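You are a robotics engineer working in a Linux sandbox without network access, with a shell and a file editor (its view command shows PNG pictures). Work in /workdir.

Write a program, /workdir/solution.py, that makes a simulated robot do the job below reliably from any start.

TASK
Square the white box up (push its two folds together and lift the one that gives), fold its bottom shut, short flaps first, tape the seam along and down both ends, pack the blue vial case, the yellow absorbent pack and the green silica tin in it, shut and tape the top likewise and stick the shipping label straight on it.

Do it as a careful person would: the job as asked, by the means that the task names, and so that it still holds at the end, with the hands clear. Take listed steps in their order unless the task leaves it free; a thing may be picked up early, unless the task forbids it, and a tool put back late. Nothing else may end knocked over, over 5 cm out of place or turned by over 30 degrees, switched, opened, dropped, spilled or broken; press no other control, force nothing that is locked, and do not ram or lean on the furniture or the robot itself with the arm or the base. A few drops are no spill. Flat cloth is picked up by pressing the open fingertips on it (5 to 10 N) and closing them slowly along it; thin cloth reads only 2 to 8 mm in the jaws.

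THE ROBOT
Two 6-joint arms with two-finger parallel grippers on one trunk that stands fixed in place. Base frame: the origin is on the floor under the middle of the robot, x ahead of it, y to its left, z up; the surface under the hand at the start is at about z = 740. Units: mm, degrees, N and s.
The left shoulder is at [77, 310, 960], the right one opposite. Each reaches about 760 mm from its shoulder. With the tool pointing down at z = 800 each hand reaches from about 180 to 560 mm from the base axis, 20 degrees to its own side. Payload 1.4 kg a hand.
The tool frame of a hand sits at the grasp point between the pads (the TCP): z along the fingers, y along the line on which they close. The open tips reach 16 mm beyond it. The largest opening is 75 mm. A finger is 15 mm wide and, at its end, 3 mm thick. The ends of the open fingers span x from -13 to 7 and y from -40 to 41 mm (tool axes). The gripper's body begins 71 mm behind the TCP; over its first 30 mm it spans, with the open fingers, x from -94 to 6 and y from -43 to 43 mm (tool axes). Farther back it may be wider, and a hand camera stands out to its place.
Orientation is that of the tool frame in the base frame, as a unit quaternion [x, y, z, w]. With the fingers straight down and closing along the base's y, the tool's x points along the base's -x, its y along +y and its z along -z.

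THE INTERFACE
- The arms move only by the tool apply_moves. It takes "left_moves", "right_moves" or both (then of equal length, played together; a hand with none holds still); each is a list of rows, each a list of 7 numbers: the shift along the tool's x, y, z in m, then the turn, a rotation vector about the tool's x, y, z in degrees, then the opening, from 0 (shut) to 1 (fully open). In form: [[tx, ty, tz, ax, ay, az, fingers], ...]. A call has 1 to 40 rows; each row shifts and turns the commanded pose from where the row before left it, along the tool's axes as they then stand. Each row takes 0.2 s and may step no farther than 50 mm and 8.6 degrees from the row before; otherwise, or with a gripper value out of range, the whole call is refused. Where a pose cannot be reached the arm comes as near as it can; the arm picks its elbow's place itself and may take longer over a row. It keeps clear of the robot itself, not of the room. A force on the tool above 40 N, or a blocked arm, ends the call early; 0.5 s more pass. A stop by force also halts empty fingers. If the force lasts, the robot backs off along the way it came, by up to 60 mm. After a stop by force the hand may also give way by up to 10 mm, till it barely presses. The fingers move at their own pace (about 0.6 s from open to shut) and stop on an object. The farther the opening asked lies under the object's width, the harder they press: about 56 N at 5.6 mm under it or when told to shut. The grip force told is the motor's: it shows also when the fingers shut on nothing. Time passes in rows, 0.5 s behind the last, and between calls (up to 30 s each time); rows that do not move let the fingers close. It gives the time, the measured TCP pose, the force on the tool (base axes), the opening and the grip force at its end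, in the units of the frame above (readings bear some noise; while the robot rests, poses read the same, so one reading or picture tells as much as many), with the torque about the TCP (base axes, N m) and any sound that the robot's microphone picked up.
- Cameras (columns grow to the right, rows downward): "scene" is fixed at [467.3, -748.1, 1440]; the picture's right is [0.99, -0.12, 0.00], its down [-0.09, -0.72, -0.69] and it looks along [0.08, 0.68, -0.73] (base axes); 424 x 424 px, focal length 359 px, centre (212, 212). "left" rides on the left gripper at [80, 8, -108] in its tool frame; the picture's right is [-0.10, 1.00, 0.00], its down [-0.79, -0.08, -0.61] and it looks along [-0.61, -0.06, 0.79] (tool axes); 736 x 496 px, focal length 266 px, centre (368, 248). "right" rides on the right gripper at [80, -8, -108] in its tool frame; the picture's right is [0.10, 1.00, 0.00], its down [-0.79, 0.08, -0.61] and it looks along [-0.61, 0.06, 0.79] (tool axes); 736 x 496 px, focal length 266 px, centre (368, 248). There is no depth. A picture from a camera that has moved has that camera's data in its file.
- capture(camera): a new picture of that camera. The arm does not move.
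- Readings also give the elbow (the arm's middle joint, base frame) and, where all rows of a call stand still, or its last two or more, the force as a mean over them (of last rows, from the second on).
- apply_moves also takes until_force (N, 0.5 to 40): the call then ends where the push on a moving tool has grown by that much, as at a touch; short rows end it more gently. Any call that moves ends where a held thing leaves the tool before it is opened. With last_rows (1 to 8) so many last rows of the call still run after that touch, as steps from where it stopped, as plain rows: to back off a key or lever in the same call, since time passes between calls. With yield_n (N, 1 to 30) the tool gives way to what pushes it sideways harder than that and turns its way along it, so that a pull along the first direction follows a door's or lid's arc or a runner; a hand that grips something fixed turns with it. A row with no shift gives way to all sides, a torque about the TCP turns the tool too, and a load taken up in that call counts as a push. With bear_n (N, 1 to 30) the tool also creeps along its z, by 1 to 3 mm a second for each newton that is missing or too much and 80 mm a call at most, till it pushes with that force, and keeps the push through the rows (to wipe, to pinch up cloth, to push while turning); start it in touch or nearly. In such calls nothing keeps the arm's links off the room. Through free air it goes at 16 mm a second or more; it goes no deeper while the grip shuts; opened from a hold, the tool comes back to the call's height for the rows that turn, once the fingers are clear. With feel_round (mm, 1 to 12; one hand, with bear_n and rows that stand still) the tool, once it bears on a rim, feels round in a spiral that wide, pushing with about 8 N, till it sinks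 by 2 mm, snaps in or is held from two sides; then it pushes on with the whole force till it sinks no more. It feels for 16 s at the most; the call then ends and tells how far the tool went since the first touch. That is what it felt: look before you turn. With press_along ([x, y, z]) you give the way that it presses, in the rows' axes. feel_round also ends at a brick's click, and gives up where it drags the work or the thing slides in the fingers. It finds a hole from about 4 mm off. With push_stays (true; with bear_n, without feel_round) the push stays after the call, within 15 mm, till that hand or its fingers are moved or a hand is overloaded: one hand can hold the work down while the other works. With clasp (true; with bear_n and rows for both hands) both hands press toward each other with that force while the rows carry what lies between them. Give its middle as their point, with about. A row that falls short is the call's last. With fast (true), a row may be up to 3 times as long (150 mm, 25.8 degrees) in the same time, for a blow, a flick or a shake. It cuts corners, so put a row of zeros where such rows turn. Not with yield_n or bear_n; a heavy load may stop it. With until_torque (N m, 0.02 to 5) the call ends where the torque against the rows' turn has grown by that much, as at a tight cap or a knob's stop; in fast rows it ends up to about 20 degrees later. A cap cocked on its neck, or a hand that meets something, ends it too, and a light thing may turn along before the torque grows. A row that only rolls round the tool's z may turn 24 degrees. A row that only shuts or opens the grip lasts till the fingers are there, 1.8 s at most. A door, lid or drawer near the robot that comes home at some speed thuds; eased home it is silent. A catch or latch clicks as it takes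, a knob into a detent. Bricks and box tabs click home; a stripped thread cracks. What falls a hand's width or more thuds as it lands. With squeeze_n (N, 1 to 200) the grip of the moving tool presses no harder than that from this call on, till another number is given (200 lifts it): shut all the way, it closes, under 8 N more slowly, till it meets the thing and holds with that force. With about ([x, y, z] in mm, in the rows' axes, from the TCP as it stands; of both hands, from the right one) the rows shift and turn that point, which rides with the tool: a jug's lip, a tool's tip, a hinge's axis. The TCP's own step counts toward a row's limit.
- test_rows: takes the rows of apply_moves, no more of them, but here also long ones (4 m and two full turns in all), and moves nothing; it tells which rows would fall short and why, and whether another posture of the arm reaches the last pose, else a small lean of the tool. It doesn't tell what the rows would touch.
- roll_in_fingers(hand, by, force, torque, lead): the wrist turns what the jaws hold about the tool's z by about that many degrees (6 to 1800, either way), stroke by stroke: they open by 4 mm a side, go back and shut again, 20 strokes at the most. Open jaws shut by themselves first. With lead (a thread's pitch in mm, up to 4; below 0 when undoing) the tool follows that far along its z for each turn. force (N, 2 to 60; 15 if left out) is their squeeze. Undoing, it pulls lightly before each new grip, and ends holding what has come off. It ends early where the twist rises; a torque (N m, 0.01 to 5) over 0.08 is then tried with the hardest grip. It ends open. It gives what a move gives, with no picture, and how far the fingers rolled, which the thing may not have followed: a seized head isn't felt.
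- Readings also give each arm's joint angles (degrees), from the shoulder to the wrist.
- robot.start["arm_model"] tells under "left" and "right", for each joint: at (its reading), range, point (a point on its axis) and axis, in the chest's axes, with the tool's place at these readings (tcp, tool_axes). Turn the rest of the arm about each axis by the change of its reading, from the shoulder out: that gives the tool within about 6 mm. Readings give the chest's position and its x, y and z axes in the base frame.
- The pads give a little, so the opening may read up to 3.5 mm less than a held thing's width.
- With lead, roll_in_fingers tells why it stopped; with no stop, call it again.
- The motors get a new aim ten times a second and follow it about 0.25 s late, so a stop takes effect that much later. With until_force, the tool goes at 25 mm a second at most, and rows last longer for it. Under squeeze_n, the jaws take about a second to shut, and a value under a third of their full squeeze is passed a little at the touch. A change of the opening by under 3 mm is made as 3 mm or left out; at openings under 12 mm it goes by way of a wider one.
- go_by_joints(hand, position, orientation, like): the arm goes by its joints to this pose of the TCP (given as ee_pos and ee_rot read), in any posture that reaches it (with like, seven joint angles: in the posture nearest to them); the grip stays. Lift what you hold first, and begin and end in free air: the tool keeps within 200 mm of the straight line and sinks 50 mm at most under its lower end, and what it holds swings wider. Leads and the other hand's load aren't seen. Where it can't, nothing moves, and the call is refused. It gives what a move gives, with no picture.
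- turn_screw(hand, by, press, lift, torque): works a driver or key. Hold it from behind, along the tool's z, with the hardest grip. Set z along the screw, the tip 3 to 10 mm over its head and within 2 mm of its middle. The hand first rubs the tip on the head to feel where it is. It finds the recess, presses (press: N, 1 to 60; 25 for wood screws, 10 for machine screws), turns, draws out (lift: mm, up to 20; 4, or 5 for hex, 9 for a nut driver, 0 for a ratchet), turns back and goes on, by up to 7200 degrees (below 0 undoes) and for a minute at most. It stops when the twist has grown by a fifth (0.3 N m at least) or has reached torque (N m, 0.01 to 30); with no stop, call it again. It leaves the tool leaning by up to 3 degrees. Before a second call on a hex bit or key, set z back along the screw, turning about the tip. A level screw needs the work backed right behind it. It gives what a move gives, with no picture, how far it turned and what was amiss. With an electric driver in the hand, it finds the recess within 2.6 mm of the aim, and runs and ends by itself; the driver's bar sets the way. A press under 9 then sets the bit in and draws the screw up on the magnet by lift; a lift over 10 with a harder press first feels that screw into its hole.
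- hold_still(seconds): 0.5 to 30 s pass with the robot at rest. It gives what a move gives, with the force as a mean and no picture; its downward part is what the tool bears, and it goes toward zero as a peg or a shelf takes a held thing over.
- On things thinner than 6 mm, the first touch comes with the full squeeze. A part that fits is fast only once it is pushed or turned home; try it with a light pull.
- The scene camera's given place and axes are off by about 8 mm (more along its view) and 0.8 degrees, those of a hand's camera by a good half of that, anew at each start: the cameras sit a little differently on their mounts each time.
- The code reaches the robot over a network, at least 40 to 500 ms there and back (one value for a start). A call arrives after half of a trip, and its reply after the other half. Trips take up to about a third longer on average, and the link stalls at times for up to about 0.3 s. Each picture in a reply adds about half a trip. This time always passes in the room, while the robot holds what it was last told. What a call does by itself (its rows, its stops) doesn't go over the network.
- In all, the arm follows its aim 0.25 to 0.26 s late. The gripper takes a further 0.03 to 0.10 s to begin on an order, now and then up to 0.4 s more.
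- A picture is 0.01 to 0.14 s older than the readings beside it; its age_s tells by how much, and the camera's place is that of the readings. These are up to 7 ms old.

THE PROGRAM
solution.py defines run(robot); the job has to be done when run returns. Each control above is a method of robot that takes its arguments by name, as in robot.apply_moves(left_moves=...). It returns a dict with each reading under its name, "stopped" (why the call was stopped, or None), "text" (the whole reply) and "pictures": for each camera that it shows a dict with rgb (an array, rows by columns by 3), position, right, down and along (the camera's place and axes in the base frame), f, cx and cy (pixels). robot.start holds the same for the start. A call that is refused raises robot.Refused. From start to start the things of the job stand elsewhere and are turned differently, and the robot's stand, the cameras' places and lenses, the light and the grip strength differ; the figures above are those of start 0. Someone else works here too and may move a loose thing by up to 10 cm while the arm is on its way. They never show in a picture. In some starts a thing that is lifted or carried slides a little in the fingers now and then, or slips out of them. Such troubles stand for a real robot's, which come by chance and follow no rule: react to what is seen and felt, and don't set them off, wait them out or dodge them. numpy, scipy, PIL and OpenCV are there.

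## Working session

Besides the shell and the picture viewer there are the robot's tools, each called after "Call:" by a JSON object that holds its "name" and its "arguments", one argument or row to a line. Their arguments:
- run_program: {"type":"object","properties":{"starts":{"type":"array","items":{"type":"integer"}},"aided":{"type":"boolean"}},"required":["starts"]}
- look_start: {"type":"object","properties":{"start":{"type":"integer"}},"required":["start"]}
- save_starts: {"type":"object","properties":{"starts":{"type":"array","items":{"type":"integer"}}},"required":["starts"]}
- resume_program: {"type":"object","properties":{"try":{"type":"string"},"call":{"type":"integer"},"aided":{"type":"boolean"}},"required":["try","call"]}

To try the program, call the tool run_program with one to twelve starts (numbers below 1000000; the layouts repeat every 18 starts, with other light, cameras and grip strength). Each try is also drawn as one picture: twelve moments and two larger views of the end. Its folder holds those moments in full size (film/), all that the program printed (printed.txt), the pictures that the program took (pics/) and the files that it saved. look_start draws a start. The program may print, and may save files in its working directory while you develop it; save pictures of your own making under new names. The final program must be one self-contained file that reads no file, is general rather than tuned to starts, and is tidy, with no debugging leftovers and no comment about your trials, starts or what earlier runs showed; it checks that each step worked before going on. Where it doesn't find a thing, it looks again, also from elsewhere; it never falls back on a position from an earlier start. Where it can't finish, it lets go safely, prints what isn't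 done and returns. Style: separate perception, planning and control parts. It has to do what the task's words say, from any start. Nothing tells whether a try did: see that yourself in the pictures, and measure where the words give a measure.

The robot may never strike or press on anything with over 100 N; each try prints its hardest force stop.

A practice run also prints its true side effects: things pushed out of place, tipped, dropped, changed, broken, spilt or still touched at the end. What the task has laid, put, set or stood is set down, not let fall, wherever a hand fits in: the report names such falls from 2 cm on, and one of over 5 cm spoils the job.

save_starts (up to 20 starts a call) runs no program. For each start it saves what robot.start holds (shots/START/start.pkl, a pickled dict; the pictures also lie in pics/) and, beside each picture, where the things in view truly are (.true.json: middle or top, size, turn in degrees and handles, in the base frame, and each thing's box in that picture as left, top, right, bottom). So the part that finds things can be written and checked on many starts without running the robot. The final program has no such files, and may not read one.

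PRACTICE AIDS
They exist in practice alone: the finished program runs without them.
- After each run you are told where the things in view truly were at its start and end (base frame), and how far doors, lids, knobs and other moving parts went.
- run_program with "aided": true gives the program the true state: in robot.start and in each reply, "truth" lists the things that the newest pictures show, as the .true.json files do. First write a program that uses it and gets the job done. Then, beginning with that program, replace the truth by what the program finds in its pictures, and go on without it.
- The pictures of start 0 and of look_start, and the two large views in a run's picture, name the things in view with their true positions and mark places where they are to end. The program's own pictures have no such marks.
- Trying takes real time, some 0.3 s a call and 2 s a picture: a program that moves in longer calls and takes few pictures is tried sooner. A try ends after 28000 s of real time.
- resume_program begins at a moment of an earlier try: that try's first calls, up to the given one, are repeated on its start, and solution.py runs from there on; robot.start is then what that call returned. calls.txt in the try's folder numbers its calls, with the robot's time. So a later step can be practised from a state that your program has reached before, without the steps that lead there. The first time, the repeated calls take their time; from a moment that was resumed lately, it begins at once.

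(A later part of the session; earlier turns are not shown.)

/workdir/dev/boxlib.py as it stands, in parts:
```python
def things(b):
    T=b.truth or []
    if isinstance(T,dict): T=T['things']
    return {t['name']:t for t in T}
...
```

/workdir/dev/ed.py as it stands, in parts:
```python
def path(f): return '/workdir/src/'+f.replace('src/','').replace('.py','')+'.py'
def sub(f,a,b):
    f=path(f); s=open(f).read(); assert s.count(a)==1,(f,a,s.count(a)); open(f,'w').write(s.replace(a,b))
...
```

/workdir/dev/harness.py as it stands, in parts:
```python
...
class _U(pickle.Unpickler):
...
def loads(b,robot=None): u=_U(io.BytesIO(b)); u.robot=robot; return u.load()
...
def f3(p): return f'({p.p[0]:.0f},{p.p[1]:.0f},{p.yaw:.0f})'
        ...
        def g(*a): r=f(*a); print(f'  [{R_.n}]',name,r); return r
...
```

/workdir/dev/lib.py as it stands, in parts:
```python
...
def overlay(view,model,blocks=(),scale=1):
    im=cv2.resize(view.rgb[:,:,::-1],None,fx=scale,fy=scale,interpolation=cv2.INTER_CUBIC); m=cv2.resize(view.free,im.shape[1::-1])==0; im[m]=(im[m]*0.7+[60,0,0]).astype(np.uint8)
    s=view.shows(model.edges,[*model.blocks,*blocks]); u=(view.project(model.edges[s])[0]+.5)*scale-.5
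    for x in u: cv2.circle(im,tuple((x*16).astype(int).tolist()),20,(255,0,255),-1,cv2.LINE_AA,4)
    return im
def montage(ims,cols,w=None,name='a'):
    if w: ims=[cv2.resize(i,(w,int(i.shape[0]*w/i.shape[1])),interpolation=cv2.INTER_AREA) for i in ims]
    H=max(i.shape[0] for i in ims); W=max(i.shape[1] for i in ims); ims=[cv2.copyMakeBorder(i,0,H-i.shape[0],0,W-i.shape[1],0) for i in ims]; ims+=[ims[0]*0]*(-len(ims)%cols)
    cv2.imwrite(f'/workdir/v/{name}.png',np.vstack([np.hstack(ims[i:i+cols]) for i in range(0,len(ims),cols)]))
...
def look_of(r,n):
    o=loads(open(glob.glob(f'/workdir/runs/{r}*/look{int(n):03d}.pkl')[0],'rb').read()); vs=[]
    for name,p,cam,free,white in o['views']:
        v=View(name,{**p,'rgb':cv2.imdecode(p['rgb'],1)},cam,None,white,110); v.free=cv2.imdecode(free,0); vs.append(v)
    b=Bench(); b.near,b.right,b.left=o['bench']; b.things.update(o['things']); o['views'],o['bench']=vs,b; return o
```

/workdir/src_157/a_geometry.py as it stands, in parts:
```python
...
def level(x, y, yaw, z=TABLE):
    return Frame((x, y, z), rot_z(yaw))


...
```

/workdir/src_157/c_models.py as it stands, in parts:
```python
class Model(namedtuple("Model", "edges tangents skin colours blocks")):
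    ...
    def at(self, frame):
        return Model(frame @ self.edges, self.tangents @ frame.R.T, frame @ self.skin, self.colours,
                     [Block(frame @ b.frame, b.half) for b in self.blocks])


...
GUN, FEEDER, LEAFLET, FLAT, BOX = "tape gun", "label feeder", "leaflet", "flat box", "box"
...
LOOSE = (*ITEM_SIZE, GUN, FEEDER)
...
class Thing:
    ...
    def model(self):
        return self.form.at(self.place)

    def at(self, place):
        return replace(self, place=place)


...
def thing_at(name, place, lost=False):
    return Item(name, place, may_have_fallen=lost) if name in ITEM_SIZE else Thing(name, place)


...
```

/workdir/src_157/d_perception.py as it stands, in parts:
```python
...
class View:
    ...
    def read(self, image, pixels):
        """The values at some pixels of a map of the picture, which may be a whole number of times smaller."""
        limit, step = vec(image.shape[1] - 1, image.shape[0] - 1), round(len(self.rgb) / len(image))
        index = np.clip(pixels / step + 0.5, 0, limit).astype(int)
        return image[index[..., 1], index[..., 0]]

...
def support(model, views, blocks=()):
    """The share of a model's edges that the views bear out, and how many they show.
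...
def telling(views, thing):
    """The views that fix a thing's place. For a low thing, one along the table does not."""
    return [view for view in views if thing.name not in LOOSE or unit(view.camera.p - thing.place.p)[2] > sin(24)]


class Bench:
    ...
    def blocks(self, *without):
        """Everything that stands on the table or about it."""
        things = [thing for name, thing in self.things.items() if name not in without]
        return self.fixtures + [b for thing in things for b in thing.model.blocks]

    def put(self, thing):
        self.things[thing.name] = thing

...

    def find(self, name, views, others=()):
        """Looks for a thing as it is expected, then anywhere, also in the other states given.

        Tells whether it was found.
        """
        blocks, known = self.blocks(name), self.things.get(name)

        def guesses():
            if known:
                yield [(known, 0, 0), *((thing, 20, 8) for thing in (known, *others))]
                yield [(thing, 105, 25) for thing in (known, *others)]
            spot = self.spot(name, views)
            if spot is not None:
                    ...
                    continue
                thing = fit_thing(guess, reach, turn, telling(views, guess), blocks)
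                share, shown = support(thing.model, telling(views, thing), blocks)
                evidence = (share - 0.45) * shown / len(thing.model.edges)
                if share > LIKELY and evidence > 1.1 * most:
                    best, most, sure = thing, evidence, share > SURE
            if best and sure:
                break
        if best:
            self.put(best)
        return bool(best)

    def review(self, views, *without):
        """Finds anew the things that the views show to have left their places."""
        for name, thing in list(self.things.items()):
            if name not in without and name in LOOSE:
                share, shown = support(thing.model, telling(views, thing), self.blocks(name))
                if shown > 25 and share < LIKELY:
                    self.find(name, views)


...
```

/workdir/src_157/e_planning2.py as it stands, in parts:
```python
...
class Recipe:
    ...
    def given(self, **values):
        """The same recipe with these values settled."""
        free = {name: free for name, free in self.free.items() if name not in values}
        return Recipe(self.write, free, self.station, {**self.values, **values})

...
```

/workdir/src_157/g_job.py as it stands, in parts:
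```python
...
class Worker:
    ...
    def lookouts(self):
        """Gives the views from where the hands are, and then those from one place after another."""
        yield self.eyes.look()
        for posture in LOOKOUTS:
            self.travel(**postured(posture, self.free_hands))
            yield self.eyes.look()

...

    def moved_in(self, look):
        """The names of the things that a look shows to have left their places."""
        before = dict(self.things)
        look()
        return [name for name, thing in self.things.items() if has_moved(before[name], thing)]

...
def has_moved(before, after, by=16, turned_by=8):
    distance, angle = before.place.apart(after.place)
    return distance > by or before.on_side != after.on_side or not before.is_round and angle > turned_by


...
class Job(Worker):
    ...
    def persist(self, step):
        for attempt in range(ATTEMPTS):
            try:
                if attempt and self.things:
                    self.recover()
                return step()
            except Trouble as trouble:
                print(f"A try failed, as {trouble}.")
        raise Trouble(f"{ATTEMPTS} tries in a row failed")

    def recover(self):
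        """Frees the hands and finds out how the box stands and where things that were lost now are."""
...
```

```bash
cd /workdir && cut -c1-200 runs/158_start154/log.txt | sed -n '1,112p'; cat dev/lib.py | head -80
```

```text
== 0 call 0 t=0
   find the things
== 1 call 29 t=53
   square the box up
 opening  w2.3 4s ['pack'] 
 setting_aside  w0.2 0s  
  [51] t pack (429,514,-25) T  0s
 opening  w2.3 1s  
  [57] at box (515,3,-18) T  0s
  [70] box (537,61,71) tip90 lean7 [0,0,0,0] T  3s
== 2 call 70 t=160
   stand the box on end
 standing_up  w2.9 3s  
  [76] box (537,60,71) tip90 lean6 [0,0,0,0] T  1s
  [92] box (421,-4,91) tip0 lean1 [0,0,0,0] T  1s
== 3 call 92 t=214
   fold the bottom's short flaps in
 folding_short  w0.2 0s  
 bending  w0.5 0s  
  [98] box (421,-6,92) tip0 lean2 [0,0,0,0] T  1s
 bending  w0.0 0s  
  [108] box (424,-9,92) tip0 lean2 [16,0,0,0] T  1s
  [116] box (424,-8,94) tip0 lean4 [15,16,0,0] T  2s
 folding_short  w0.2 0s  
  [122] box (421,-8,95) tip0 lean3 [15,16,0,0] T  1s
  [130] box (424,-6,93) tip0 lean3 [85,87,0,0] T  2s
== 4 call 130 t=295
   shut and tape the bottom
 parking_gun  w0.0 0s  
  [136] pe gun (693,-342,-5) T  0s
  [140] pe gun (691,-342,-4) T  0s
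  [152] pe gun (522,-419,62) T  0s
 taping ->(496,-164,138) w0.1 7s  
 shifting  w1.7 2s  
  [158] pe gun (525,-437,72) T  1s
  [158] box (423,-7,93) tip0 lean2 [90,90,0,0] T  0s
 shifting  w0.0 2s  
  [164] box (424,-8,93) tip0 lean2 [90,90,0,0] T  1s
  [172] box (506,-156,134) tip0 lean3 [90,90,0,0] T  1s
 taping  w6.3 1s  arms@down21=6 xtures/0@down21=3
 bending  w1.0 1s  
  [178] box (508,-157,134) tip0 lean1 [90,90,0,0] T  1s
 bending  w0.4 2s  
  [188] box (508,-158,133) tip0 lean-0 [90,90,33,0] T  3s
 folding_long  w0.1 0s  
  [198] box (506,-160,133) tip0 lean0 [90,90,33,30] T  1s
  [205] pe gun (518,-420,62) T  1s
  [205] box (503,-160,133) tip0 lean-1 [90,90,45,47] T  2s
 taping ->(488,-168,138) w1.5 7s  
 shifting  w0.4 3s [' tin'] 
 setting_aside  w0.3 1s  
  [211] ca tin (425,-268,1) T  0s
  [215] ca tin (425,-268,1) T  0s
  [221] pe gun NOT FOUND, guess (518,-420,62) T  1s
  [227] pe gun NOT FOUND, guess (518,-420,62) T  1s
  [227] ca tin (399,-459,-36) T  0s
 shifting  w0.4 0s  
  [233] box (503,-161,133) tip0 lean1 [90,90,45,47] T  1s
  [240] box (486,-161,141) tip0 lean1 [90,90,45,47] T  1s
 taping  w1.6 0s  
 taking_gun  w0.0 0s  
  [246] pe gun (518,-424,62) T  0s
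  [250] pe gun (519,-422,62) T  0s
  [254] slide_in_jaws 2.5594006004794414
 taping  w1.6 1s  
  [256] slide_in_jaws 2.401123722791313
  [258] box (485,-160,141) tip0 lean2 [90,90,45,47] T  1s
  [258] fit_across 1
 taping  w2.1 0s  
  [261] heard rip, rip stopped None
  [263] heard rip, rip, rip, rip stopped None
  [266] heard rip stopped None
  [268] heard rip, rip, rip, rip stopped None
  [269] heard rip, rip, rip stopped None
  [270] heard rip, rip stopped None
  [271] heard snap stopped None
  [281] pe gun (516,-427,62) T  0s
  [284] box (486,-161,142) tip0 lean2 [90,90,90,90] T  1s
== 5 call 290 t=644
   turn the box over
 laying_down ->(476,-18,88) w4.6 8s  marg1@turn9=5 marg2@turn9=4
 shifting  w0.0 0s  
  [296] box (484,-161,142) tip180 lean0 [0,0,0,0] T  1s
  [303] pe gun (529,-438,70) T  1s
  [303] box (471,-13,86) tip180 lean0 [0,0,0,0] T  0s
 laying_down  w4.7 1s  marg1@turn9=5 marg2@turn9=4
  [309] box (471,-14,86) tip180 lean0 [0,0,0,0] T  1s
  [316] box (473,3,91) tip90 lean0 [0,0,0,0] T  2s
 standing_up ->(547,-9,90) w1.2 6s  
 shifting  w0.0 0s  
  [322] box (474,2,92) tip90 lean0 [0,0,0,0] T  1s
  [329] box (555,-13,89) tip90 lean0 [0,0,0,0] T  1s
 standing_up  w1.2 0s  
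  [335] box (555,-11,88) tip90 lean0 [0,0,0,0] T  1s
  [355] pe gun (519,-426,80) T  1s
  [355] box (416,-15,88) tip0 lean0 [0,0,0,0] T  0s
== 6 call 355 t=788
   pack the blue vial case
 packing  w0.2 0s  
  [361] l case (495,378,-24) T  0s
  [365] pe gun (536,-446,75) T  0s
  [365] l case (494,377,-26) T  0s
A try failed, as the tape gun has been moved.
== r365 call 365 t=801
  [375] pe gun (517,-424,61) T  0s
  [375] box (416,-16,88) tip0 lean0 [0,0,0,0] T  1s
 packing  w0.2 0s  
  [381] l case (495,377,-26) T  0s
  [385] pe gun (530,-439,71) T  0s
  [385] l case (494,377,-26) T  0s
A try failed, as the tape gun has been moved.
== r385 call 385 t=828
import pickle,glob,time,sys
for f in sorted(glob.glob('/workdir/src/[a-y]_*.py')): exec(compile(open(f).read(),f,'exec'))
exec(open('/workdir/dev/harness.py').read())
np.set_printoptions(precision=1,suppress=True,linewidth=200)
def given(p): return Frame(p['position'],np.column_stack([p['right'],p['down'],p['along']]))
def mkview(p,white=np.ones(3)):
    c=p['cam']; robot=balls(*(arm_shape(h,p['q'][h],p['w'][h]/75) for h in HANDS))
    return View(c,p,given(p) if c=='scene' else tool_at(c,p['q'][c])@camera_mount(c),robot,white,110)
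def truth_of(log):
    T={}
    for p in log:
        t=p['truth'] or []; t=t['things'] if isinstance(t,dict) else t
        for x in t: T[x['name']]=x
    return T
def true_frames(T):
    o={}
    for n,k,d in ((CASE,CASE,0),(PACK,PACK,0),(TIN,TIN,0),(GUN,'red tape gun',0),(FEEDER,'label feeder',90)):
        if k in T: o[n]=level(*T[k]['centre'][:2],T[k]['yaw']+d)
    if GUN in o: o[GUN]=o[GUN]@Frame((37.5,8.5,0))
    if 'white box' in T: o[FLAT]=level(*T['white box']['centre'][:2],T['white box']['yaw']+90)@Frame((0,-75,0))
    if 'box leaflet' in T: o[LEAFLET]=level(*T['box leaflet']['centre'][:2],T['box leaflet']['yaw']+90)@Frame((-96.5,0,0))
    return o
def overlay(view,model,blocks=(),scale=1):
    im=cv2.resize(view.rgb[:,:,::-1],None,fx=scale,fy=scale,interpolation=cv2.INTER_CUBIC); m=cv2.resize(view.free,im.shape[1::-1])==0; im[m]=(im[m]*0.7+[60,0,0]).astype(np.uint8)
    s=view.shows(model.edges,[*model.blocks,*blocks]); u=(view.project(model.edges[s])[0]+.5)*scale-.5
    for x in u: cv2.circle(im,tuple((x*16).astype(int).tolist()),20,(255,0,255),-1,cv2.LINE_AA,4)
    return im
def montage(ims,cols,w=None,name='a'):
    if w: ims=[cv2.resize(i,(w,int(i.shape[0]*w/i.shape[1])),interpolation=cv2.INTER_AREA) for i in ims]
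    H=max(i.shape[0] for i in ims); W=max(i.shape[1] for i in ims); ims=[cv2.copyMakeBorder(i,0,H-i.shape[0],0,W-i.shape[1],0) for i in ims]; ims+=[ims[0]*0]*(-len(ims)%cols)
    cv2.imwrite(f'/workdir/v/{name}.png',np.vstack([np.hstack(ims[i:i+cols]) for i in range(0,len(ims),cols)]))
def diff(a,b,period=360): return np.r_[(a.p-b.p)[:2],wrap(a.yaw-b.yaw,period)]

def look_of(r,n):
    o=loads(open(glob.glob(f'/workdir/runs/{r}*/look{int(n):03d}.pkl')[0],'rb').read()); vs=[]
    for name,p,cam,free,white in o['views']:
        v=View(name,{**p,'rgb':cv2.imdecode(p['rgb'],1)},cam,None,white,110); v.free=cv2.imdecode(free,0); vs.append(v)
    b=Bench(); b.near,b.right,b.left=o['bench']; b.things.update(o['things']); o['views'],o['bench']=vs,b; return o
```

```bash
cd /workdir && export OMP_NUM_THREADS=1; ls runs/158_start154/ | head -80 | tr '\n' ' '; echo; ls runs/158_start151/ | tr '\n' ' '; grep -n "look" dev/harness.py | head -20
```

```text
calls.txt cp_0.pkl cp_1.pkl cp_2.pkl cp_3.pkl cp_4.pkl cp_5.pkl cp_6.pkl cp_err.pkl cp_r365.pkl cp_r385.pkl cp_r405.pkl cp_r425.pkl cp_r445.pkl cp_r465.pkl film film.png log.txt look035.pkl look039.pkl look045.pkl look051.pkl look057.pkl look070.pkl look076.pkl look092.pkl look098.pkl look108.pkl look116.pkl look122.pkl look130.pkl look136.pkl look140.pkl look146.pkl look152.pkl look158.pkl look164.pkl look172.pkl look178.pkl look188.pkl look198.pkl look205.pkl look211.pkl look215.pkl look221.pkl look227.pkl look233.pkl look240.pkl look246.pkl look250.pkl look254.pkl look256.pkl look257.pkl look258.pkl look267.pkl look281.pkl look284.pkl look287.pkl look290.pkl look296.pkl look303.pkl look309.pkl look316.pkl look322.pkl look329.pkl look335.pkl look355.pkl look361.pkl look365.pkl look375.pkl look381.pkl look385.pkl look395.pkl look401.pkl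 look405.pkl look415.pkl look421.pkl look425.pkl look435.pkl look441.pkl 
calls.txt cp_0.pkl cp_1.pkl cp_2.pkl cp_3.pkl cp_4.pkl cp_err.pkl cp_r163.pkl cp_r173.pkl cp_r183.pkl cp_r193.pkl cp_r203.pkl cp_r213.pkl film film.png log.txt look035.pkl look039.pkl look045.pkl look051.pkl look057.pkl look064.pkl look070.pkl look083.pkl look089.pkl look096.pkl look102.pkl look119.pkl look125.pkl look135.pkl look143.pkl look149.pkl look155.pkl look163.pkl look173.pkl look183.pkl look193.pkl look203.pkl look213.pkl look223.pkl moves.txt pics printed.txt solution.py 69:    find,plan,look=Bench.find,Planner.plan,Eyes.look
82:    def look2(s,*names,**k):
83:        vs=look(s,*names,**k)
86:            open(f'look{R_.n:03d}.pkl','wb').write(dumps(d))
107:    Bench.find,Planner.plan,Eyes.look=find2,plan2,look2
111:    JOB.eyes.look(); print(f'  [{R_.n}] {tag}',true_of(BOX,R_.truth,R_.n))
```

```bash
cd /workdir && export OMP_NUM_THREADS=1; cat > dev/t.py <<'E'
from lib import *
ims=[]
for r,n in (('158_start154',385),('158_start154',395),('158_start151',149)):
    o=look_of(r,n); b=o['bench']; g=b.things[GUN]
    print(r,n,g.place.p,g.place.yaw,[v.name for v in o['views']])
    for v in o['views']:
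        print('  ',v.name,support(g.model,[v],b.blocks(GUN)), telling([v],g)!=[])
        ims.append(overlay(v,g.model,b.blocks(GUN),1.5 if v.name=='scene' else 1))
montage(ims,3,640)
E
PYTHONPATH=dev python dev/t.py
```

```text
Traceback (most recent call last):
  File "/workdir/dev/t.py", line 1, in <module>
    from lib import *
  File "/workdir/dev/lib.py", line 2, in <module>
    for f in sorted(glob.glob('/workdir/src/[a-y]_*.py')): exec(compile(open(f).read(),f,'exec'))
                                                           ~~~~^^^^^^^^^^^^^^^^^^^^^^^^^^^^^^^^^^
  File "/workdir/src/a_geometry.py", line 12, in <module>
    import cv2
ModuleNotFoundError: No module named 'cv2'
```

View /workdir/v/a.png

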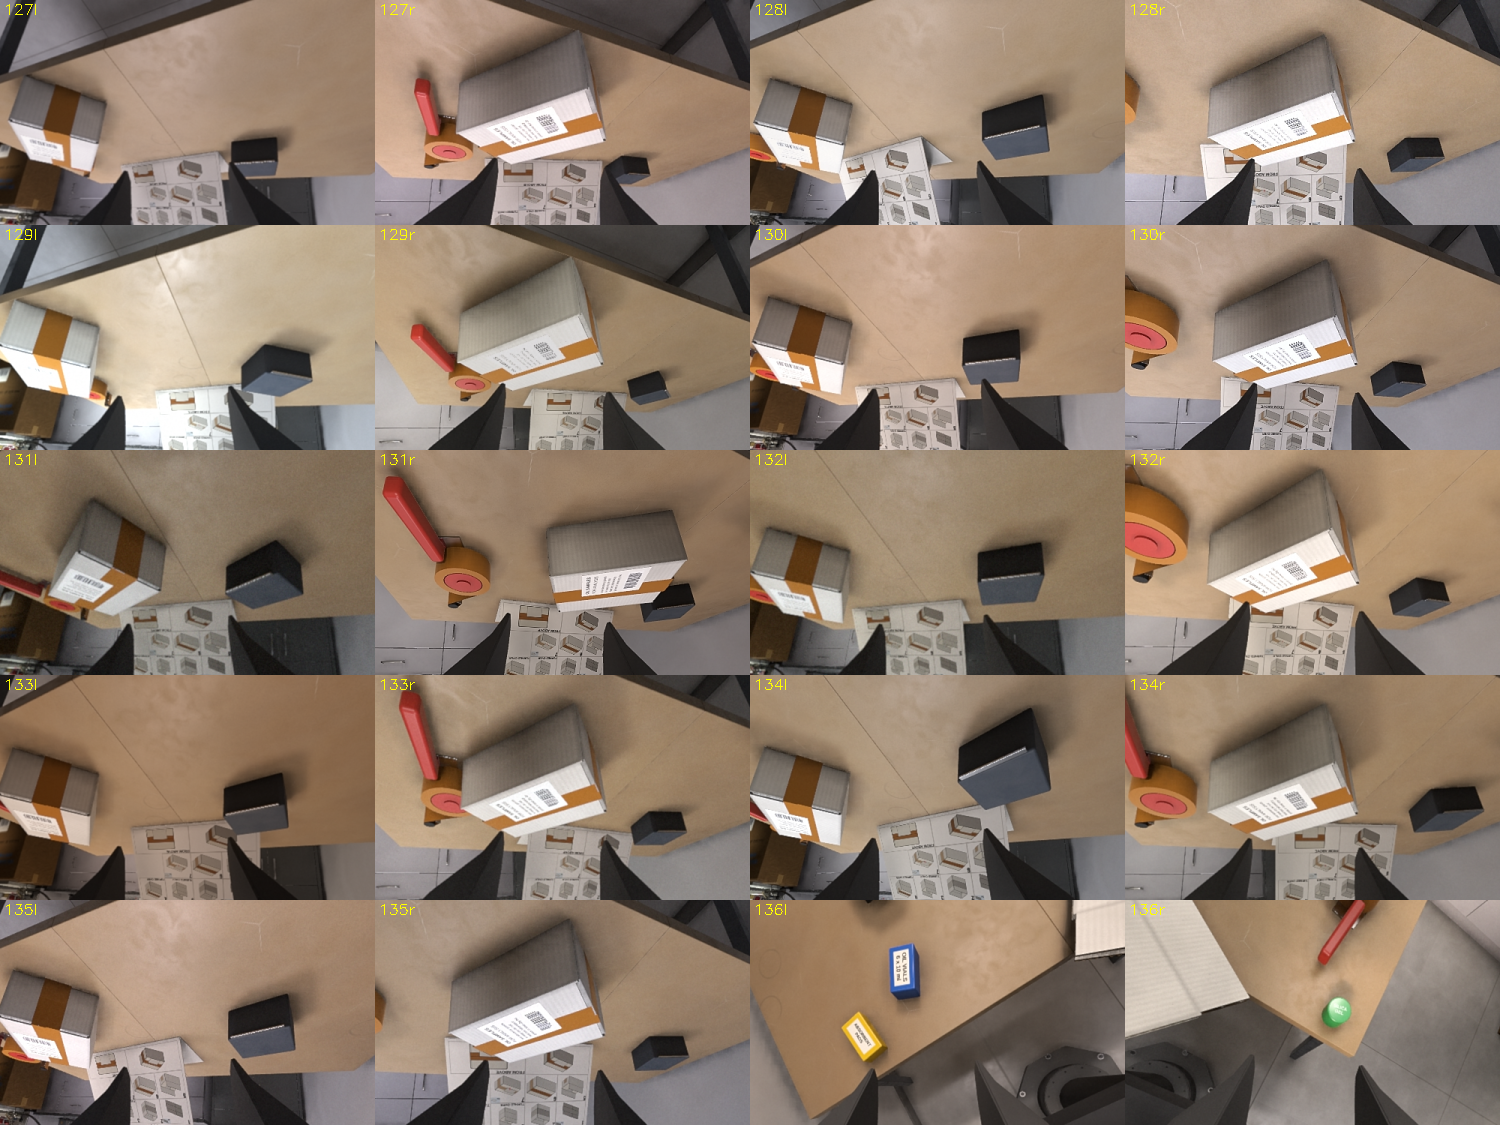

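```bash
cd /workdir && export OMP_NUM_THREADS=1; python dev/t.py
```

```text
158_start154 385 [ 517.2 -423.9  740. ] 61.47101466294315 ['left', 'scene']
   left (np.float64(0.0), 15) False
   scene (np.float64(0.0), 27) True
158_start154 395 [ 530.  -439.2  740. ] 70.88772409439238 ['left', 'right', 'scene']
   left (np.float64(0.5803751028752057), 21) False
   right (np.float64(0.5369352366374875), 130) True
   scene (np.float64(0.6477542225589182), 20) True
158_start151 149 [ 605.4 -331.7  740. ] 1.1601284754377197 ['left', 'right', 'scene']
   left (np.float64(0.0), 12) True
   right (np.float64(0.0), 0) True
   scene (np.float64(0.0), 28) True
```

View /workdir/v/a.png

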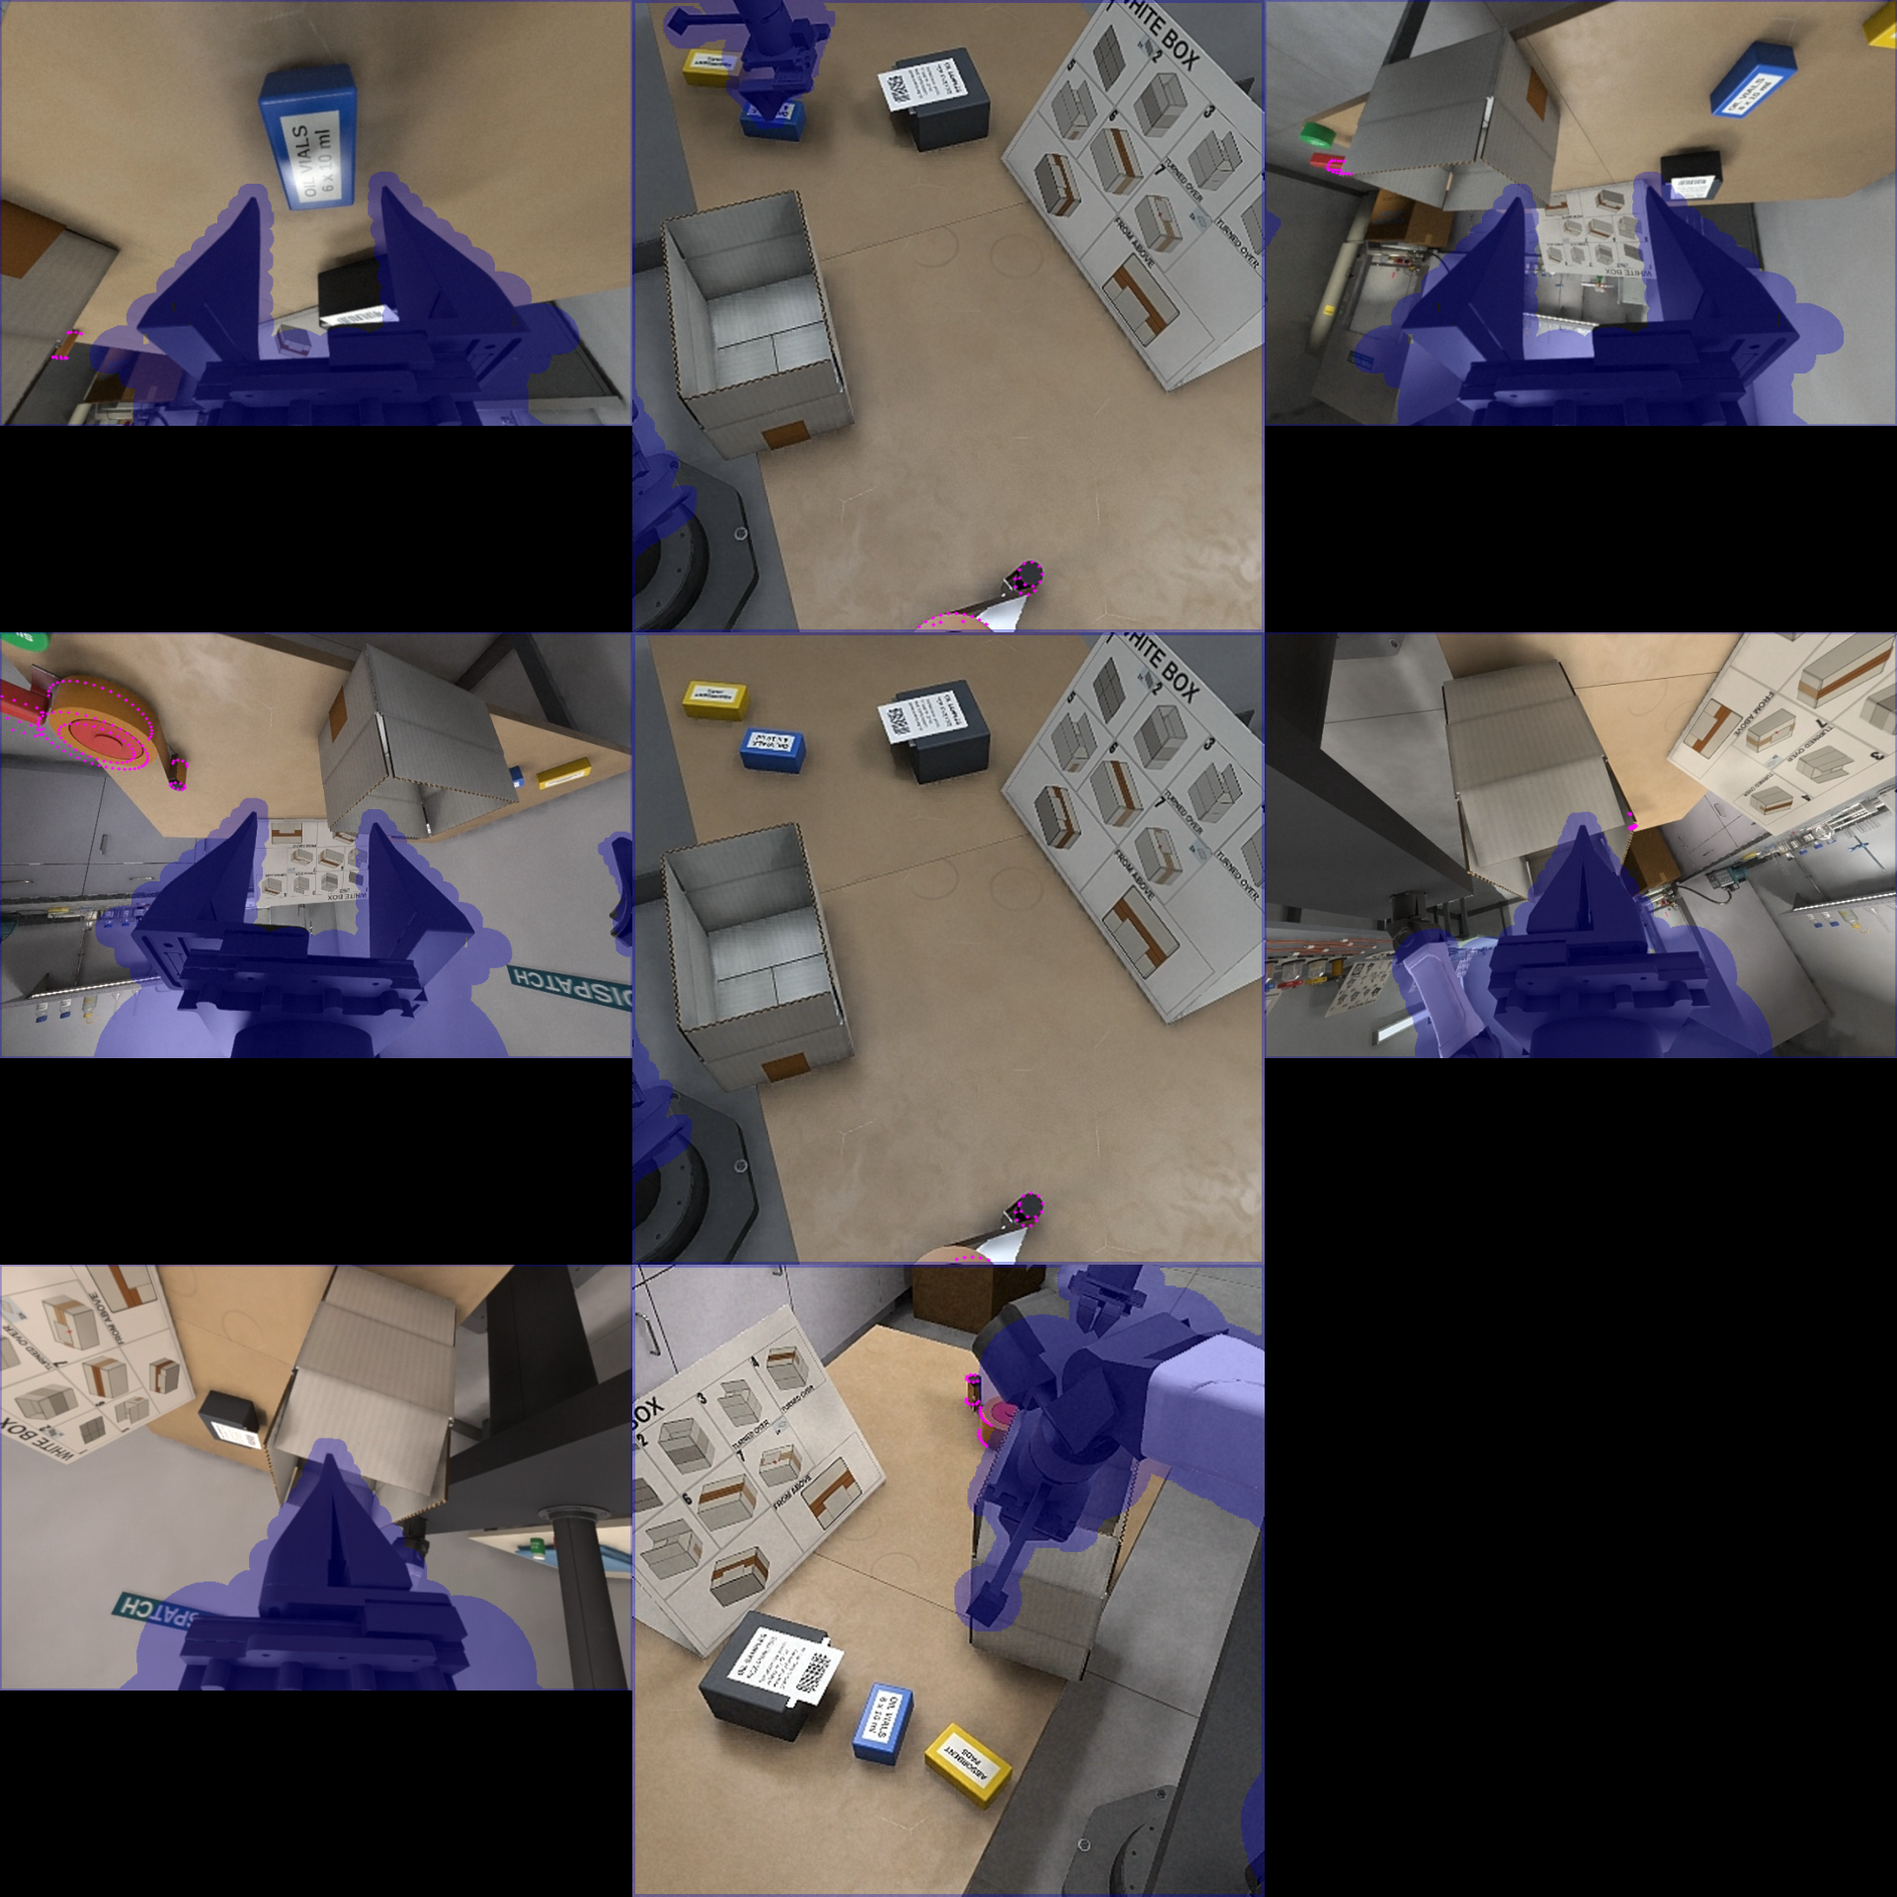

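```bash
cd /workdir && export OMP_NUM_THREADS=1; sed -n 60,112p dev/harness.py; ls -d runs/*/ | while read d; do [ -f $d/log.txt ] && ls $d | grep -q look && echo $d; done | sed 's/runs.//; s/_.*//' | uniq -c | tr '\n' ';'; grep -n "LOOSE =" src/*.py
```

```text
    for j in range(own.shape[1]):
        i=own[:,j].argmax()
        if own[i,j]>lim: o.append(f'{COL[j]}@{names[i]}{i}={own[i,j]:.0f}')
    for j in range(oth.shape[1]):
        i=oth[:,j].argmax()
        if oth[i,j]>lim and pl.names[j] not in ITEM_SIZE: o.append(f'{pl.names[j][-6:]}/{i%4}@{names[i//4]}{i//4}={oth[i,j]:.0f}')
    return ' '.join(o)
WHY_SHIFT=False; R_=None; LOOKS={}
def instrument():
    find,plan,look=Bench.find,Planner.plan,Eyes.look
    def find2(s,name,views,others=()):
        t=time.process_time(); was=s.things.get(name); ok=find(s,name,views,others)
        if R_.n>45 or not ok: print(f'  [{R_.n}] {name[-6:]}',show(s.things[name]) if ok else 'NOT FOUND, guess '+(show(was) if was else ''),'T',true_of(name,R_.truth,R_.n),f'{time.process_time()-t:.0f}s')
        return ok
    def plan2(s,rec,*mv):
        t=time.process_time(); w=rec.write
        while hasattr(w,'func'): w=w.func
        try: p=plan(s,rec,*mv)
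        except Trouble:
            p=s._tune(rec,rec.station,ITEM_SIZE); print(' FAIL',w.__name__,f3(p.place or s.thing.place),why(s,p.script)); raise
        if p.place and WHY_SHIFT: h=s._tune(rec,None,ITEM_SIZE); print('   here',f3(s.thing.place),why(s,h.script))
        print(f' {w.__name__}','->'+f3(p.place) if p.place else '',f'w{p.worst:.1f} {time.process_time()-t:.0f}s',[k[-4:] for k in p.in_the_way] or '',why(s,p.script)); return p
    def look2(s,*names,**k):
        vs=look(s,*names,**k)
        if s.scene is not None:
            d=dict(n=R_.n,job=JOB,views=[(v.name,{**v.picture,'rgb':cv2.imencode('.jpg',v.rgb,[1,97])[1]},v.camera,cv2.imencode('.png',v.free)[1],v.white) for v in vs],things=dict(JOB.things),truth=dict(R_.truth),tools={h:s.arms.tool(h) for h in HANDS},load=dict(s.arms.load),bench=(JOB.bench.near,JOB.bench.right,JOB.bench.left))
            open(f'look{R_.n:03d}.pkl','wb').write(dumps(d))
        return vs
    play=Arms._play
    def play2(s,tracks,options):
        try: return play(s,tracks,options)
        finally:
            f=sys._getframe(2)
            while f.f_code.co_name in('follow','grip','travel','move'): f=f.f_back
            o=f'{R_.n} {f.f_code.co_name} {len(next(iter(tracks.values())))}r'
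            for h in tracks:
                a=tracks[h][-1]; t=s.tool(h); o+=f" | {h[0]} at {(a.tool@a.at).round().astype(int)} off {t@a.at-a.tool@a.at} {t.apart(a.tool)[1]:.0f}d ask {a.push.round().astype(int)} push {s.pushing(h,a.at).round().astype(int)} F {np.round(s.reply[h+'_force']).astype(int)} w {s.width(h):.1f}"
            open('moves.txt','a').write(' '.join(o.split()).replace('[ ','[')+'\n')
    Arms._play=play2
    rec=Job.recover
    def logged(name):
        f=globals()[name]
        def g(*a): r=f(*a); print(f'  [{R_.n}]',name,r); return r
        globals()[name]=g
    logged('slide_in_jaws'); logged('fit_across')
    def rec2(s): checkpoint(f'r{R_.n}'); return rec(s)
    Job.recover=rec2
    Bench.find,Planner.plan,Eyes.look=find2,plan2,look2
def checkpoint(tag):
    open(f'cp_{tag}.pkl','wb').write(dumps((R_.n,JOB))); print(f'== {tag} call {R_.n} t={R_.clock:.0f}',flush=True)
def snap(tag=''):
    JOB.eyes.look(); print(f'  [{R_.n}] {tag}',true_of(BOX,R_.truth,R_.n))
def run(robot):
      2 090;      7 091;      1 092;      1 094;      6 097;      6 100;      8 101;      1 102;      1 103;      8 104;      1 105;      1 106;      1 107;      1 108;      1 109;      1 110;      1 111;      1 112;      1 113;      8 114;      1 115;      1 116;      1 117;      1 118;      1 119;      1 120;      1 121;      8 122;      1 123;      1 124;      1 125;      8 126;     10 127;      1 128;      1 129;     10 130;      1 131;      8 132;      1 134;      1 135;      6 142;      1 145;      6 147;      2 148;     10 149;      1 150;      1 151;     10 152;      6 154;     10 155;      1 156;      1 157;     10 158;src/c_models.py:86:LOOSE = (*ITEM_SIZE, GUN, FEEDER)
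```

```bash
cd /workdir && export OMP_NUM_THREADS=1; cat > dev/jumps.py <<'E'
from lib import *
import re,os
print({n:len(thing_at(n,level(500,0,0)).model.edges) for n in LOOSE})
names={n[-6:]:n for n in LOOSE}
for d in sorted(glob.glob('/workdir/runs/1[2-9]*/log.txt')):
    r=d.split('/')[-2]
    if int(r[:3])<127: continue
    L=open(d).read().splitlines(); ev=[]
    for l in L:
        m=re.match(r'  \[(\d+)\] (.{6}) \((-?\d+),(-?\d+),(-?\d+)\)',l)
        if m and m[2] in names: ev.append((int(m[1]),names[m[2]],*map(int,m.groups()[2:])))
    for i,(n,name,x,y,a) in enumerate(ev):
        f=f'/workdir/runs/{r}/look{n:03d}.pkl'
        if not os.path.exists(f): continue
        try: o=loads(open(f,'rb').read())
        except Exception as e: continue
        was=o['things'].get(name)
        if not was: continue
        now=was.at(level(x,y,a))
        if not has_moved(was,now): continue
        o=look_of(r,n); b=o['bench']; vs=telling(o['views'],now)
        s1=support(now.model,vs,b.blocks(name)); s0=support(was.model,telling(o['views'],was),b.blocks(name))
        nxt=[e[2:] for e in ev[i+1:] if e[1]==name][:1]
        print(r,n,name[-6:],'was',f3(was.place),f'{s0[0]:.2f}/{s0[1]}','now',(x,y,a),f'{s1[0]:.2f}/{s1[1]}','next',nxt)
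E
timeout 560 python dev/jumps.py 2>&1 | cut -c1-140 | head -120
```

```text
{'blue vial case': 96, 'yellow absorbent pack': 96, 'green silica tin': 38, 'tape gun': 210, 'label feeder': 164}
127_start61 429 feeder was (630,285,11) 0.48/167 now (632, 301, 11) 0.92/148 next [(629, 283, 11)]
127_start61 558 feeder was (632,301,11) 0.66/237 now (629, 283, 11) 0.95/234 next [(629, 283, 11)]
127_start62 235 l case was (356,247,71) 0.00/97 now (374, 329, 71) 0.93/99 next [(375, 329, 71)]
127_start65 476 pe gun was (516,-416,61) 0.38/30 now (528, -431, 73) 0.62/24 next [(540, -451, 85)]
127_start65 480 pe gun was (528,-431,73) 0.46/27 now (540, -451, 85) 0.74/28 next [(519, -416, 74)]
127_start65 491 pe gun was (540,-451,85) 0.00/129 now (519, -416, 74) 0.80/137 next [(515, -415, 61)]
127_start65 506 pe gun was (519,-416,74) 0.39/84 now (515, -415, 61) 0.85/79 next [(523, -407, 61)]
130_start68 273 feeder was (481,174,-9) 0.00/57 now (466, 163, 4) 0.67/49 next [(472, 174, -9)]
130_start68 277 feeder was (466,163,4) 0.52/125 now (472, 174, -9) 0.83/115 next [(473, 180, -8)]
130_start75 539 pe gun was (547,-379,55) 0.30/10 now (551, -398, 45) 0.66/71 next [(544, -382, 55)]
130_start75 549 pe gun was (551,-398,45) 0.00/140 now (544, -382, 55) 0.99/155 next [(545, -380, 55)]
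132_start78 471 ca tin was (347,-318,0) 0.00/46 now (347, -244, -16) 0.92/36 next [(347, -243, -16)]
132_start79 416 l case was (481,267,-74) 0.00/58 now (535, 294, -74) 0.95/70 next [(532, 293, -73)]
132_start83 529 pe gun was (518,-419,62) 0.31/28 now (531, -432, 73) 0.62/24 next [(522, -421, 57)]
132_start83 561 pe gun was (531,-432,73) 0.50/184 now (522, -421, 57) 0.87/182 next [(525, -419, 56)]
134_start89 55 feeder was (592,184,13) 0.45/67 now (609, 186, 12) 0.69/68 next [(596, 178, 12)]
135_start89 414 t pack was (495,365,-0) 0.00/72 now (325, 292, -1) 0.95/79 next [(325, 291, -1)]
135_start89 414 l case was (416,491,1) 0.00/15 now (488, 167, 3) 0.97/73 next [(486, 165, 3)]
142_start105 126 l case was (432,456,-14) 0.00/140 now (382, 471, -9) 0.85/75 next [(383, 472, -14)]
142_start140 48 pe gun was (614,-449,-6) 0.00/79 now (653, -488, -17) 0.68/56 next [(615, -451, -6)]
142_start140 66 pe gun was (653,-488,-17) 0.00/152 now (615, -451, -6) 0.96/160 next [(618, -453, -6)]
149_start106 292 l case was (441,348,-72) 0.00/43 now (480, 301, -72) 0.91/23 next [(484, 306, -70)]
149_start116 412 feeder was (505,273,21) 0.00/27 now (424, 131, 26) 0.64/80 next [(506, 276, 19)]
149_start116 426 feeder was (424,131,26) 0.00/84 now (506, 276, 19) 0.97/138 next [(502, 273, 20)]
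149_start117 697 pe gun was (603,-490,9) 0.00/119 now (611, -515, 22) 0.71/96 next [(594, -485, 23)]
149_start117 718 pe gun was (611,-515,22) 0.00/113 now (594, -485, 23) 0.87/151 next []
149_start119 428 t pack was (369,375,-56) 0.00/58 now (464, 367, -53) 0.93/68 next [(465, 366, -54)]
149_start126 515 ca tin was (444,-368,1) 0.00/29 now (444, -465, 14) 0.95/61 next [(444, -463, 14)]
152_start128 344 l case was (430,459,48) 0.00/114 now (488, 542, 48) 1.00/76 next [(487, 540, 48)]
152_start128 439 t pack was (430,455,0) 0.59/114 now (446, 459, -1) 0.96/114 next [(446, 458, -1)]
152_start133 498 feeder was (630,285,11) 0.56/137 now (635, 301, 12) 0.87/124 next [(629, 281, 11)]
152_start133 638 feeder was (635,301,12) 0.58/244 now (629, 281, 11) 0.96/233 next [(629, 283, 11)]
152_start136 127 ca tin was (425,-266,1) 0.00/61 now (422, -345, -22) 0.91/80 next [(424, -347, -22)]
155_start137 444 ca tin was (346,-415,2) 0.00/33 now (424, -431, 4) 1.00/30 next [(423, -429, 4)]
155_start143 354 ca tin was (337,-355,-0) 0.66/31 now (344, -371, -1) 0.98/31 next [(336, -353, -2)]
155_start143 381 ca tin was (344,-371,-1) 0.56/30 now (336, -353, -2) 1.00/30 next [(338, -356, -2)]
158_start149 280 feeder was (609,288,31) 0.53/33 now (585, 325, 25) 0.74/39 next [(603, 290, 31)]
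158_start149 299 feeder was (585,325,25) 0.00/116 now (603, 290, 31) 0.99/109 next [(601, 288, 31)]
158_start151 149 pe gun was (605,-332,1) 0.00/40 now (867, -589, -153) 0.72/162 next []
158_start154 158 pe gun was (522,-419,62) 0.00/38 now (525, -437, 72) 0.57/20 next [(518, -420, 62)]
158_start154 205 pe gun was (525,-437,72) 0.58/150 now (518, -420, 62) 0.93/168 next [(518, -424, 62)]
158_start154 303 pe gun was (516,-427,62) 0.00/26 now (529, -438, 70) 0.65/21 next [(519, -426, 80)]
158_start154 355 pe gun was (529,-438,70) 0.50/157 now (519, -426, 80) 0.76/159 next [(536, -446, 75)]
158_start154 365 pe gun was (519,-426,80) 0.00/29 now (536, -446, 75) 0.60/15 next [(517, -424, 61)]
158_start154 375 pe gun was (536,-446,75) 0.52/142 now (517, -424, 61) 0.94/159 next [(530, -439, 71)]
158_start154 385 pe gun was (517,-424,61) 0.00/27 now (530, -439, 71) 0.63/20 next [(518, -424, 62)]
158_start154 395 pe gun was (530,-439,71) 0.57/150 now (518, -424, 62) 0.95/158 next [(530, -439, 71)]
158_start154 405 pe gun was (518,-424,62) 0.00/27 now (530, -439, 71) 0.63/20 next [(517, -423, 61)]
158_start154 415 pe gun was (530,-439,71) 0.58/151 now (517, -423, 61) 0.95/160 next [(531, -440, 71)]
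158_start154 425 pe gun was (517,-423,61) 0.00/28 now (531, -440, 71) 0.66/20 next [(517, -424, 61)]
158_start154 435 pe gun was (531,-440,71) 0.57/151 now (517, -424, 61) 0.94/159 next [(530, -439, 71)]
158_start154 445 pe gun was (517,-424,61) 0.00/27 now (530, -439, 71) 0.63/20 next [(517, -423, 61)]
158_start154 455 pe gun was (530,-439,71) 0.54/149 now (517, -423, 61) 0.95/159 next [(530, -439, 71)]
158_start154 465 pe gun was (517,-423,61) 0.00/27 now (530, -439, 71) 0.63/20 next [(518, -424, 62)]
158_start154 475 pe gun was (530,-439,71) 0.57/150 now (518, -424, 62) 0.96/158 next [(530, -439, 71)]
158_start154 485 pe gun was (518,-424,62) 0.00/27 now (530, -439, 71) 0.63/20 next []
```

```bash
cd /workdir && export OMP_NUM_THREADS=1; cat > dev/t.py <<'E'
from ed import *
sub('d_perception.py','''    def find(self, name, views, others=()):
        """Looks for a thing as it is expected, then anywhere, also in the other states given.

        Tells whether it was found.
        """''','''    def find(self, name, views, others=(), strictly=False):
        """Looks for a thing as it is expected, then anywhere, also in the other states given.

        Tells whether it was found. Strictly, only a close fit to a fair part of it counts.
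        """''')
sub('d_perception.py','''        if best:
            self.put(best)
        return bool(best)
''','''        if not best or strictly and not (sure and most > 0.08):
            return False
        self.put(best)
        return True
''')
sub('d_perception.py','''                    self.find(name, views)
''','''                    self.find(name, views, strictly=True)
''')
sub('g_job.py','''    def moved_in(self, look):''','''    def take_stock(self):
        """Finds all the loose things anew, in the views from every lookout together."""
        views = [view for views in self.lookouts() for view in views]
        for name in LOOSE:
            if name in self.things:
                self.bench.find(name, views)

    def moved_in(self, look):''')
sub('g_job.py','''                    self.recover()
                return step()''','''                    self.recover()
                    if attempt > 1:
                        self.take_stock()
                return step()''')
E
cat dev/ed.py; python dev/t.py; sed -i 's/def find2(s,name,views,others=()):/def find2(s,name,views,others=(),**k):/; s/ok=find(s,name,views,others)/ok=find(s,name,views,others,**k)/' dev/harness.py; diff -r src src_157; cut -c1-200 runs/158_start158/log.txt | sed -n '/== 6 call/,/== 8 call/p'; grep -E "^35[0-9] " runs/158_start158/moves.txt | cut -c1-250
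```

```text
def path(f): return '/workdir/src/'+f.replace('src/','').replace('.py','')+'.py'
def sub(f,a,b):
    f=path(f); s=open(f).read(); assert s.count(a)==1,(f,a,s.count(a)); open(f,'w').write(s.replace(a,b))
def cut(f,a,b,new):
    f=path(f); s=open(f).read(); assert s.count(a)==1,(f,a,s.count(a)); i=s.index(a); j=s.index(b,i) if b else len(s); open(f,'w').write(s[:i]+new+s[j:])
diff -r src/d_perception.py src_157/d_perception.py
550c550
<     def find(self, name, views, others=(), strictly=False):
---
>     def find(self, name, views, others=()):
553c553
<         Tells whether it was found. Strictly, only a close fit to a fair part of it counts.
---
>         Tells whether it was found.
579,582c579,581
<         if not best or strictly and not (sure and most > 0.08):
<             return False
<         self.put(best)
<         return True
---
>         if best:
>             self.put(best)
>         return bool(best)
590c589
<                     self.find(name, views, strictly=True)
---
>                     self.find(name, views)
diff -r src/g_job.py src_157/g_job.py
73,79d72
<     def take_stock(self):
<         """Finds all the loose things anew, in the views from every lookout together."""
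<         views = [view for views in self.lookouts() for view in views]
<         for name in LOOSE:
<             if name in self.things:
<                 self.bench.find(name, views)
< 
256,257d248
<                     if attempt > 1:
<                         self.take_stock()
== 6 call 311 t=720
   pack the blue vial case
 packing  w0.2 0s  
  [317] l case (514,348,24) T  0s
  [321] l case (514,350,25) T  0s
  [328] box (404,-20,87) tip0 lean0 [0,0,0,0] T  1s
 peering  w0.1 0s  
  [338] box (402,-19,87) tip0 lean0 [0,0,0,0] T  1s
== 7 call 340 t=768
   pack the yellow absorbent pack
 FAIL packing (394,-26,125) body1@leave10=5 feeder/0@take2=10
 setting_aside  w6.1 2s  xtures/0@leave15=4 feeder/0@rising4=6
  [346] feeder (471,178,-9) T  0s
  [346] t pack (350,203,-90) T  0s
  [350] t pack (350,205,-90) T  0s
  [358] heard None stopped stopped in row 2 (left hand): the force on the tool passed its limit at 42 N (the readings are from after the stop); the commanded pose is now the measured one
A try failed, as a move was stopped: stopped in row 2 (left hand): the force on the tool passed its limit at 42 N (the readings are from after the stop); the commanded pose is now the measured one.
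== r359 call 359 t=809
  [369] box (402,-20,87) tip0 lean0 [0,0,0,0] T  1s
 packing ->(374,-28,107) w4.3 6s  marg1@above6=4 body1@lower8=4
 shifting  w2.7 4s  
  [375] box (404,-21,86) tip0 lean0 [0,0,0,0] T  1s
  [382] box (375,-29,107) tip0 lean0 [0,0,0,0] T  1s
 packing  w4.0 0s  marg1@above6=3 body1@lower8=4
  [388] t pack (375,451,-27) T  0s
  [392] t pack (375,451,-27) T  0s
  [399] box (374,-30,108) tip0 lean0 [0,0,0,0] T  1s
 peering  w0.2 0s  
  [409] box (370,-23,109) tip0 lean0 [0,0,0,0] T  1s
== 8 call 411 t=900
351 pick_up 6r | l at [350 193 749] off [-0.4 3. 1.7] 1d ask [0 0 0] push [2 -11 -7] F [0 6 12] w 74.8
352 pick_up 2r | l at [350 193 749] off [-1.5 2.3 1.5] 1d ask [0 0 0] push [2 -10 -6] F [-6 5 13] w 51.6
353 pick_up 2r | l at [350 193 761] off [-0.2 0.8 -1.3] 0d ask [0 0 0] push [0 0 1] F [0 0 -1] w 51.6
354 move_thing 16r | l at [379 451 761] off [-0.3 -0.6 0.8] 0d ask [0 0 0] push [2 0 -1] F [0 0 1] w 51.6
357 put_down 3r | l at [379 451 749] off [-0.1 -1.6 4.5] 1d ask [0 0 0] push [8 -3 -6] F [-4 -3 16] w 51.6
359 put_down 2r | l at [379 451 749] off [-4.5 -10.2 10.1] 3d ask [0 0 0] push [2 -1 -2] F [-1 -1 3] w 74.5
```

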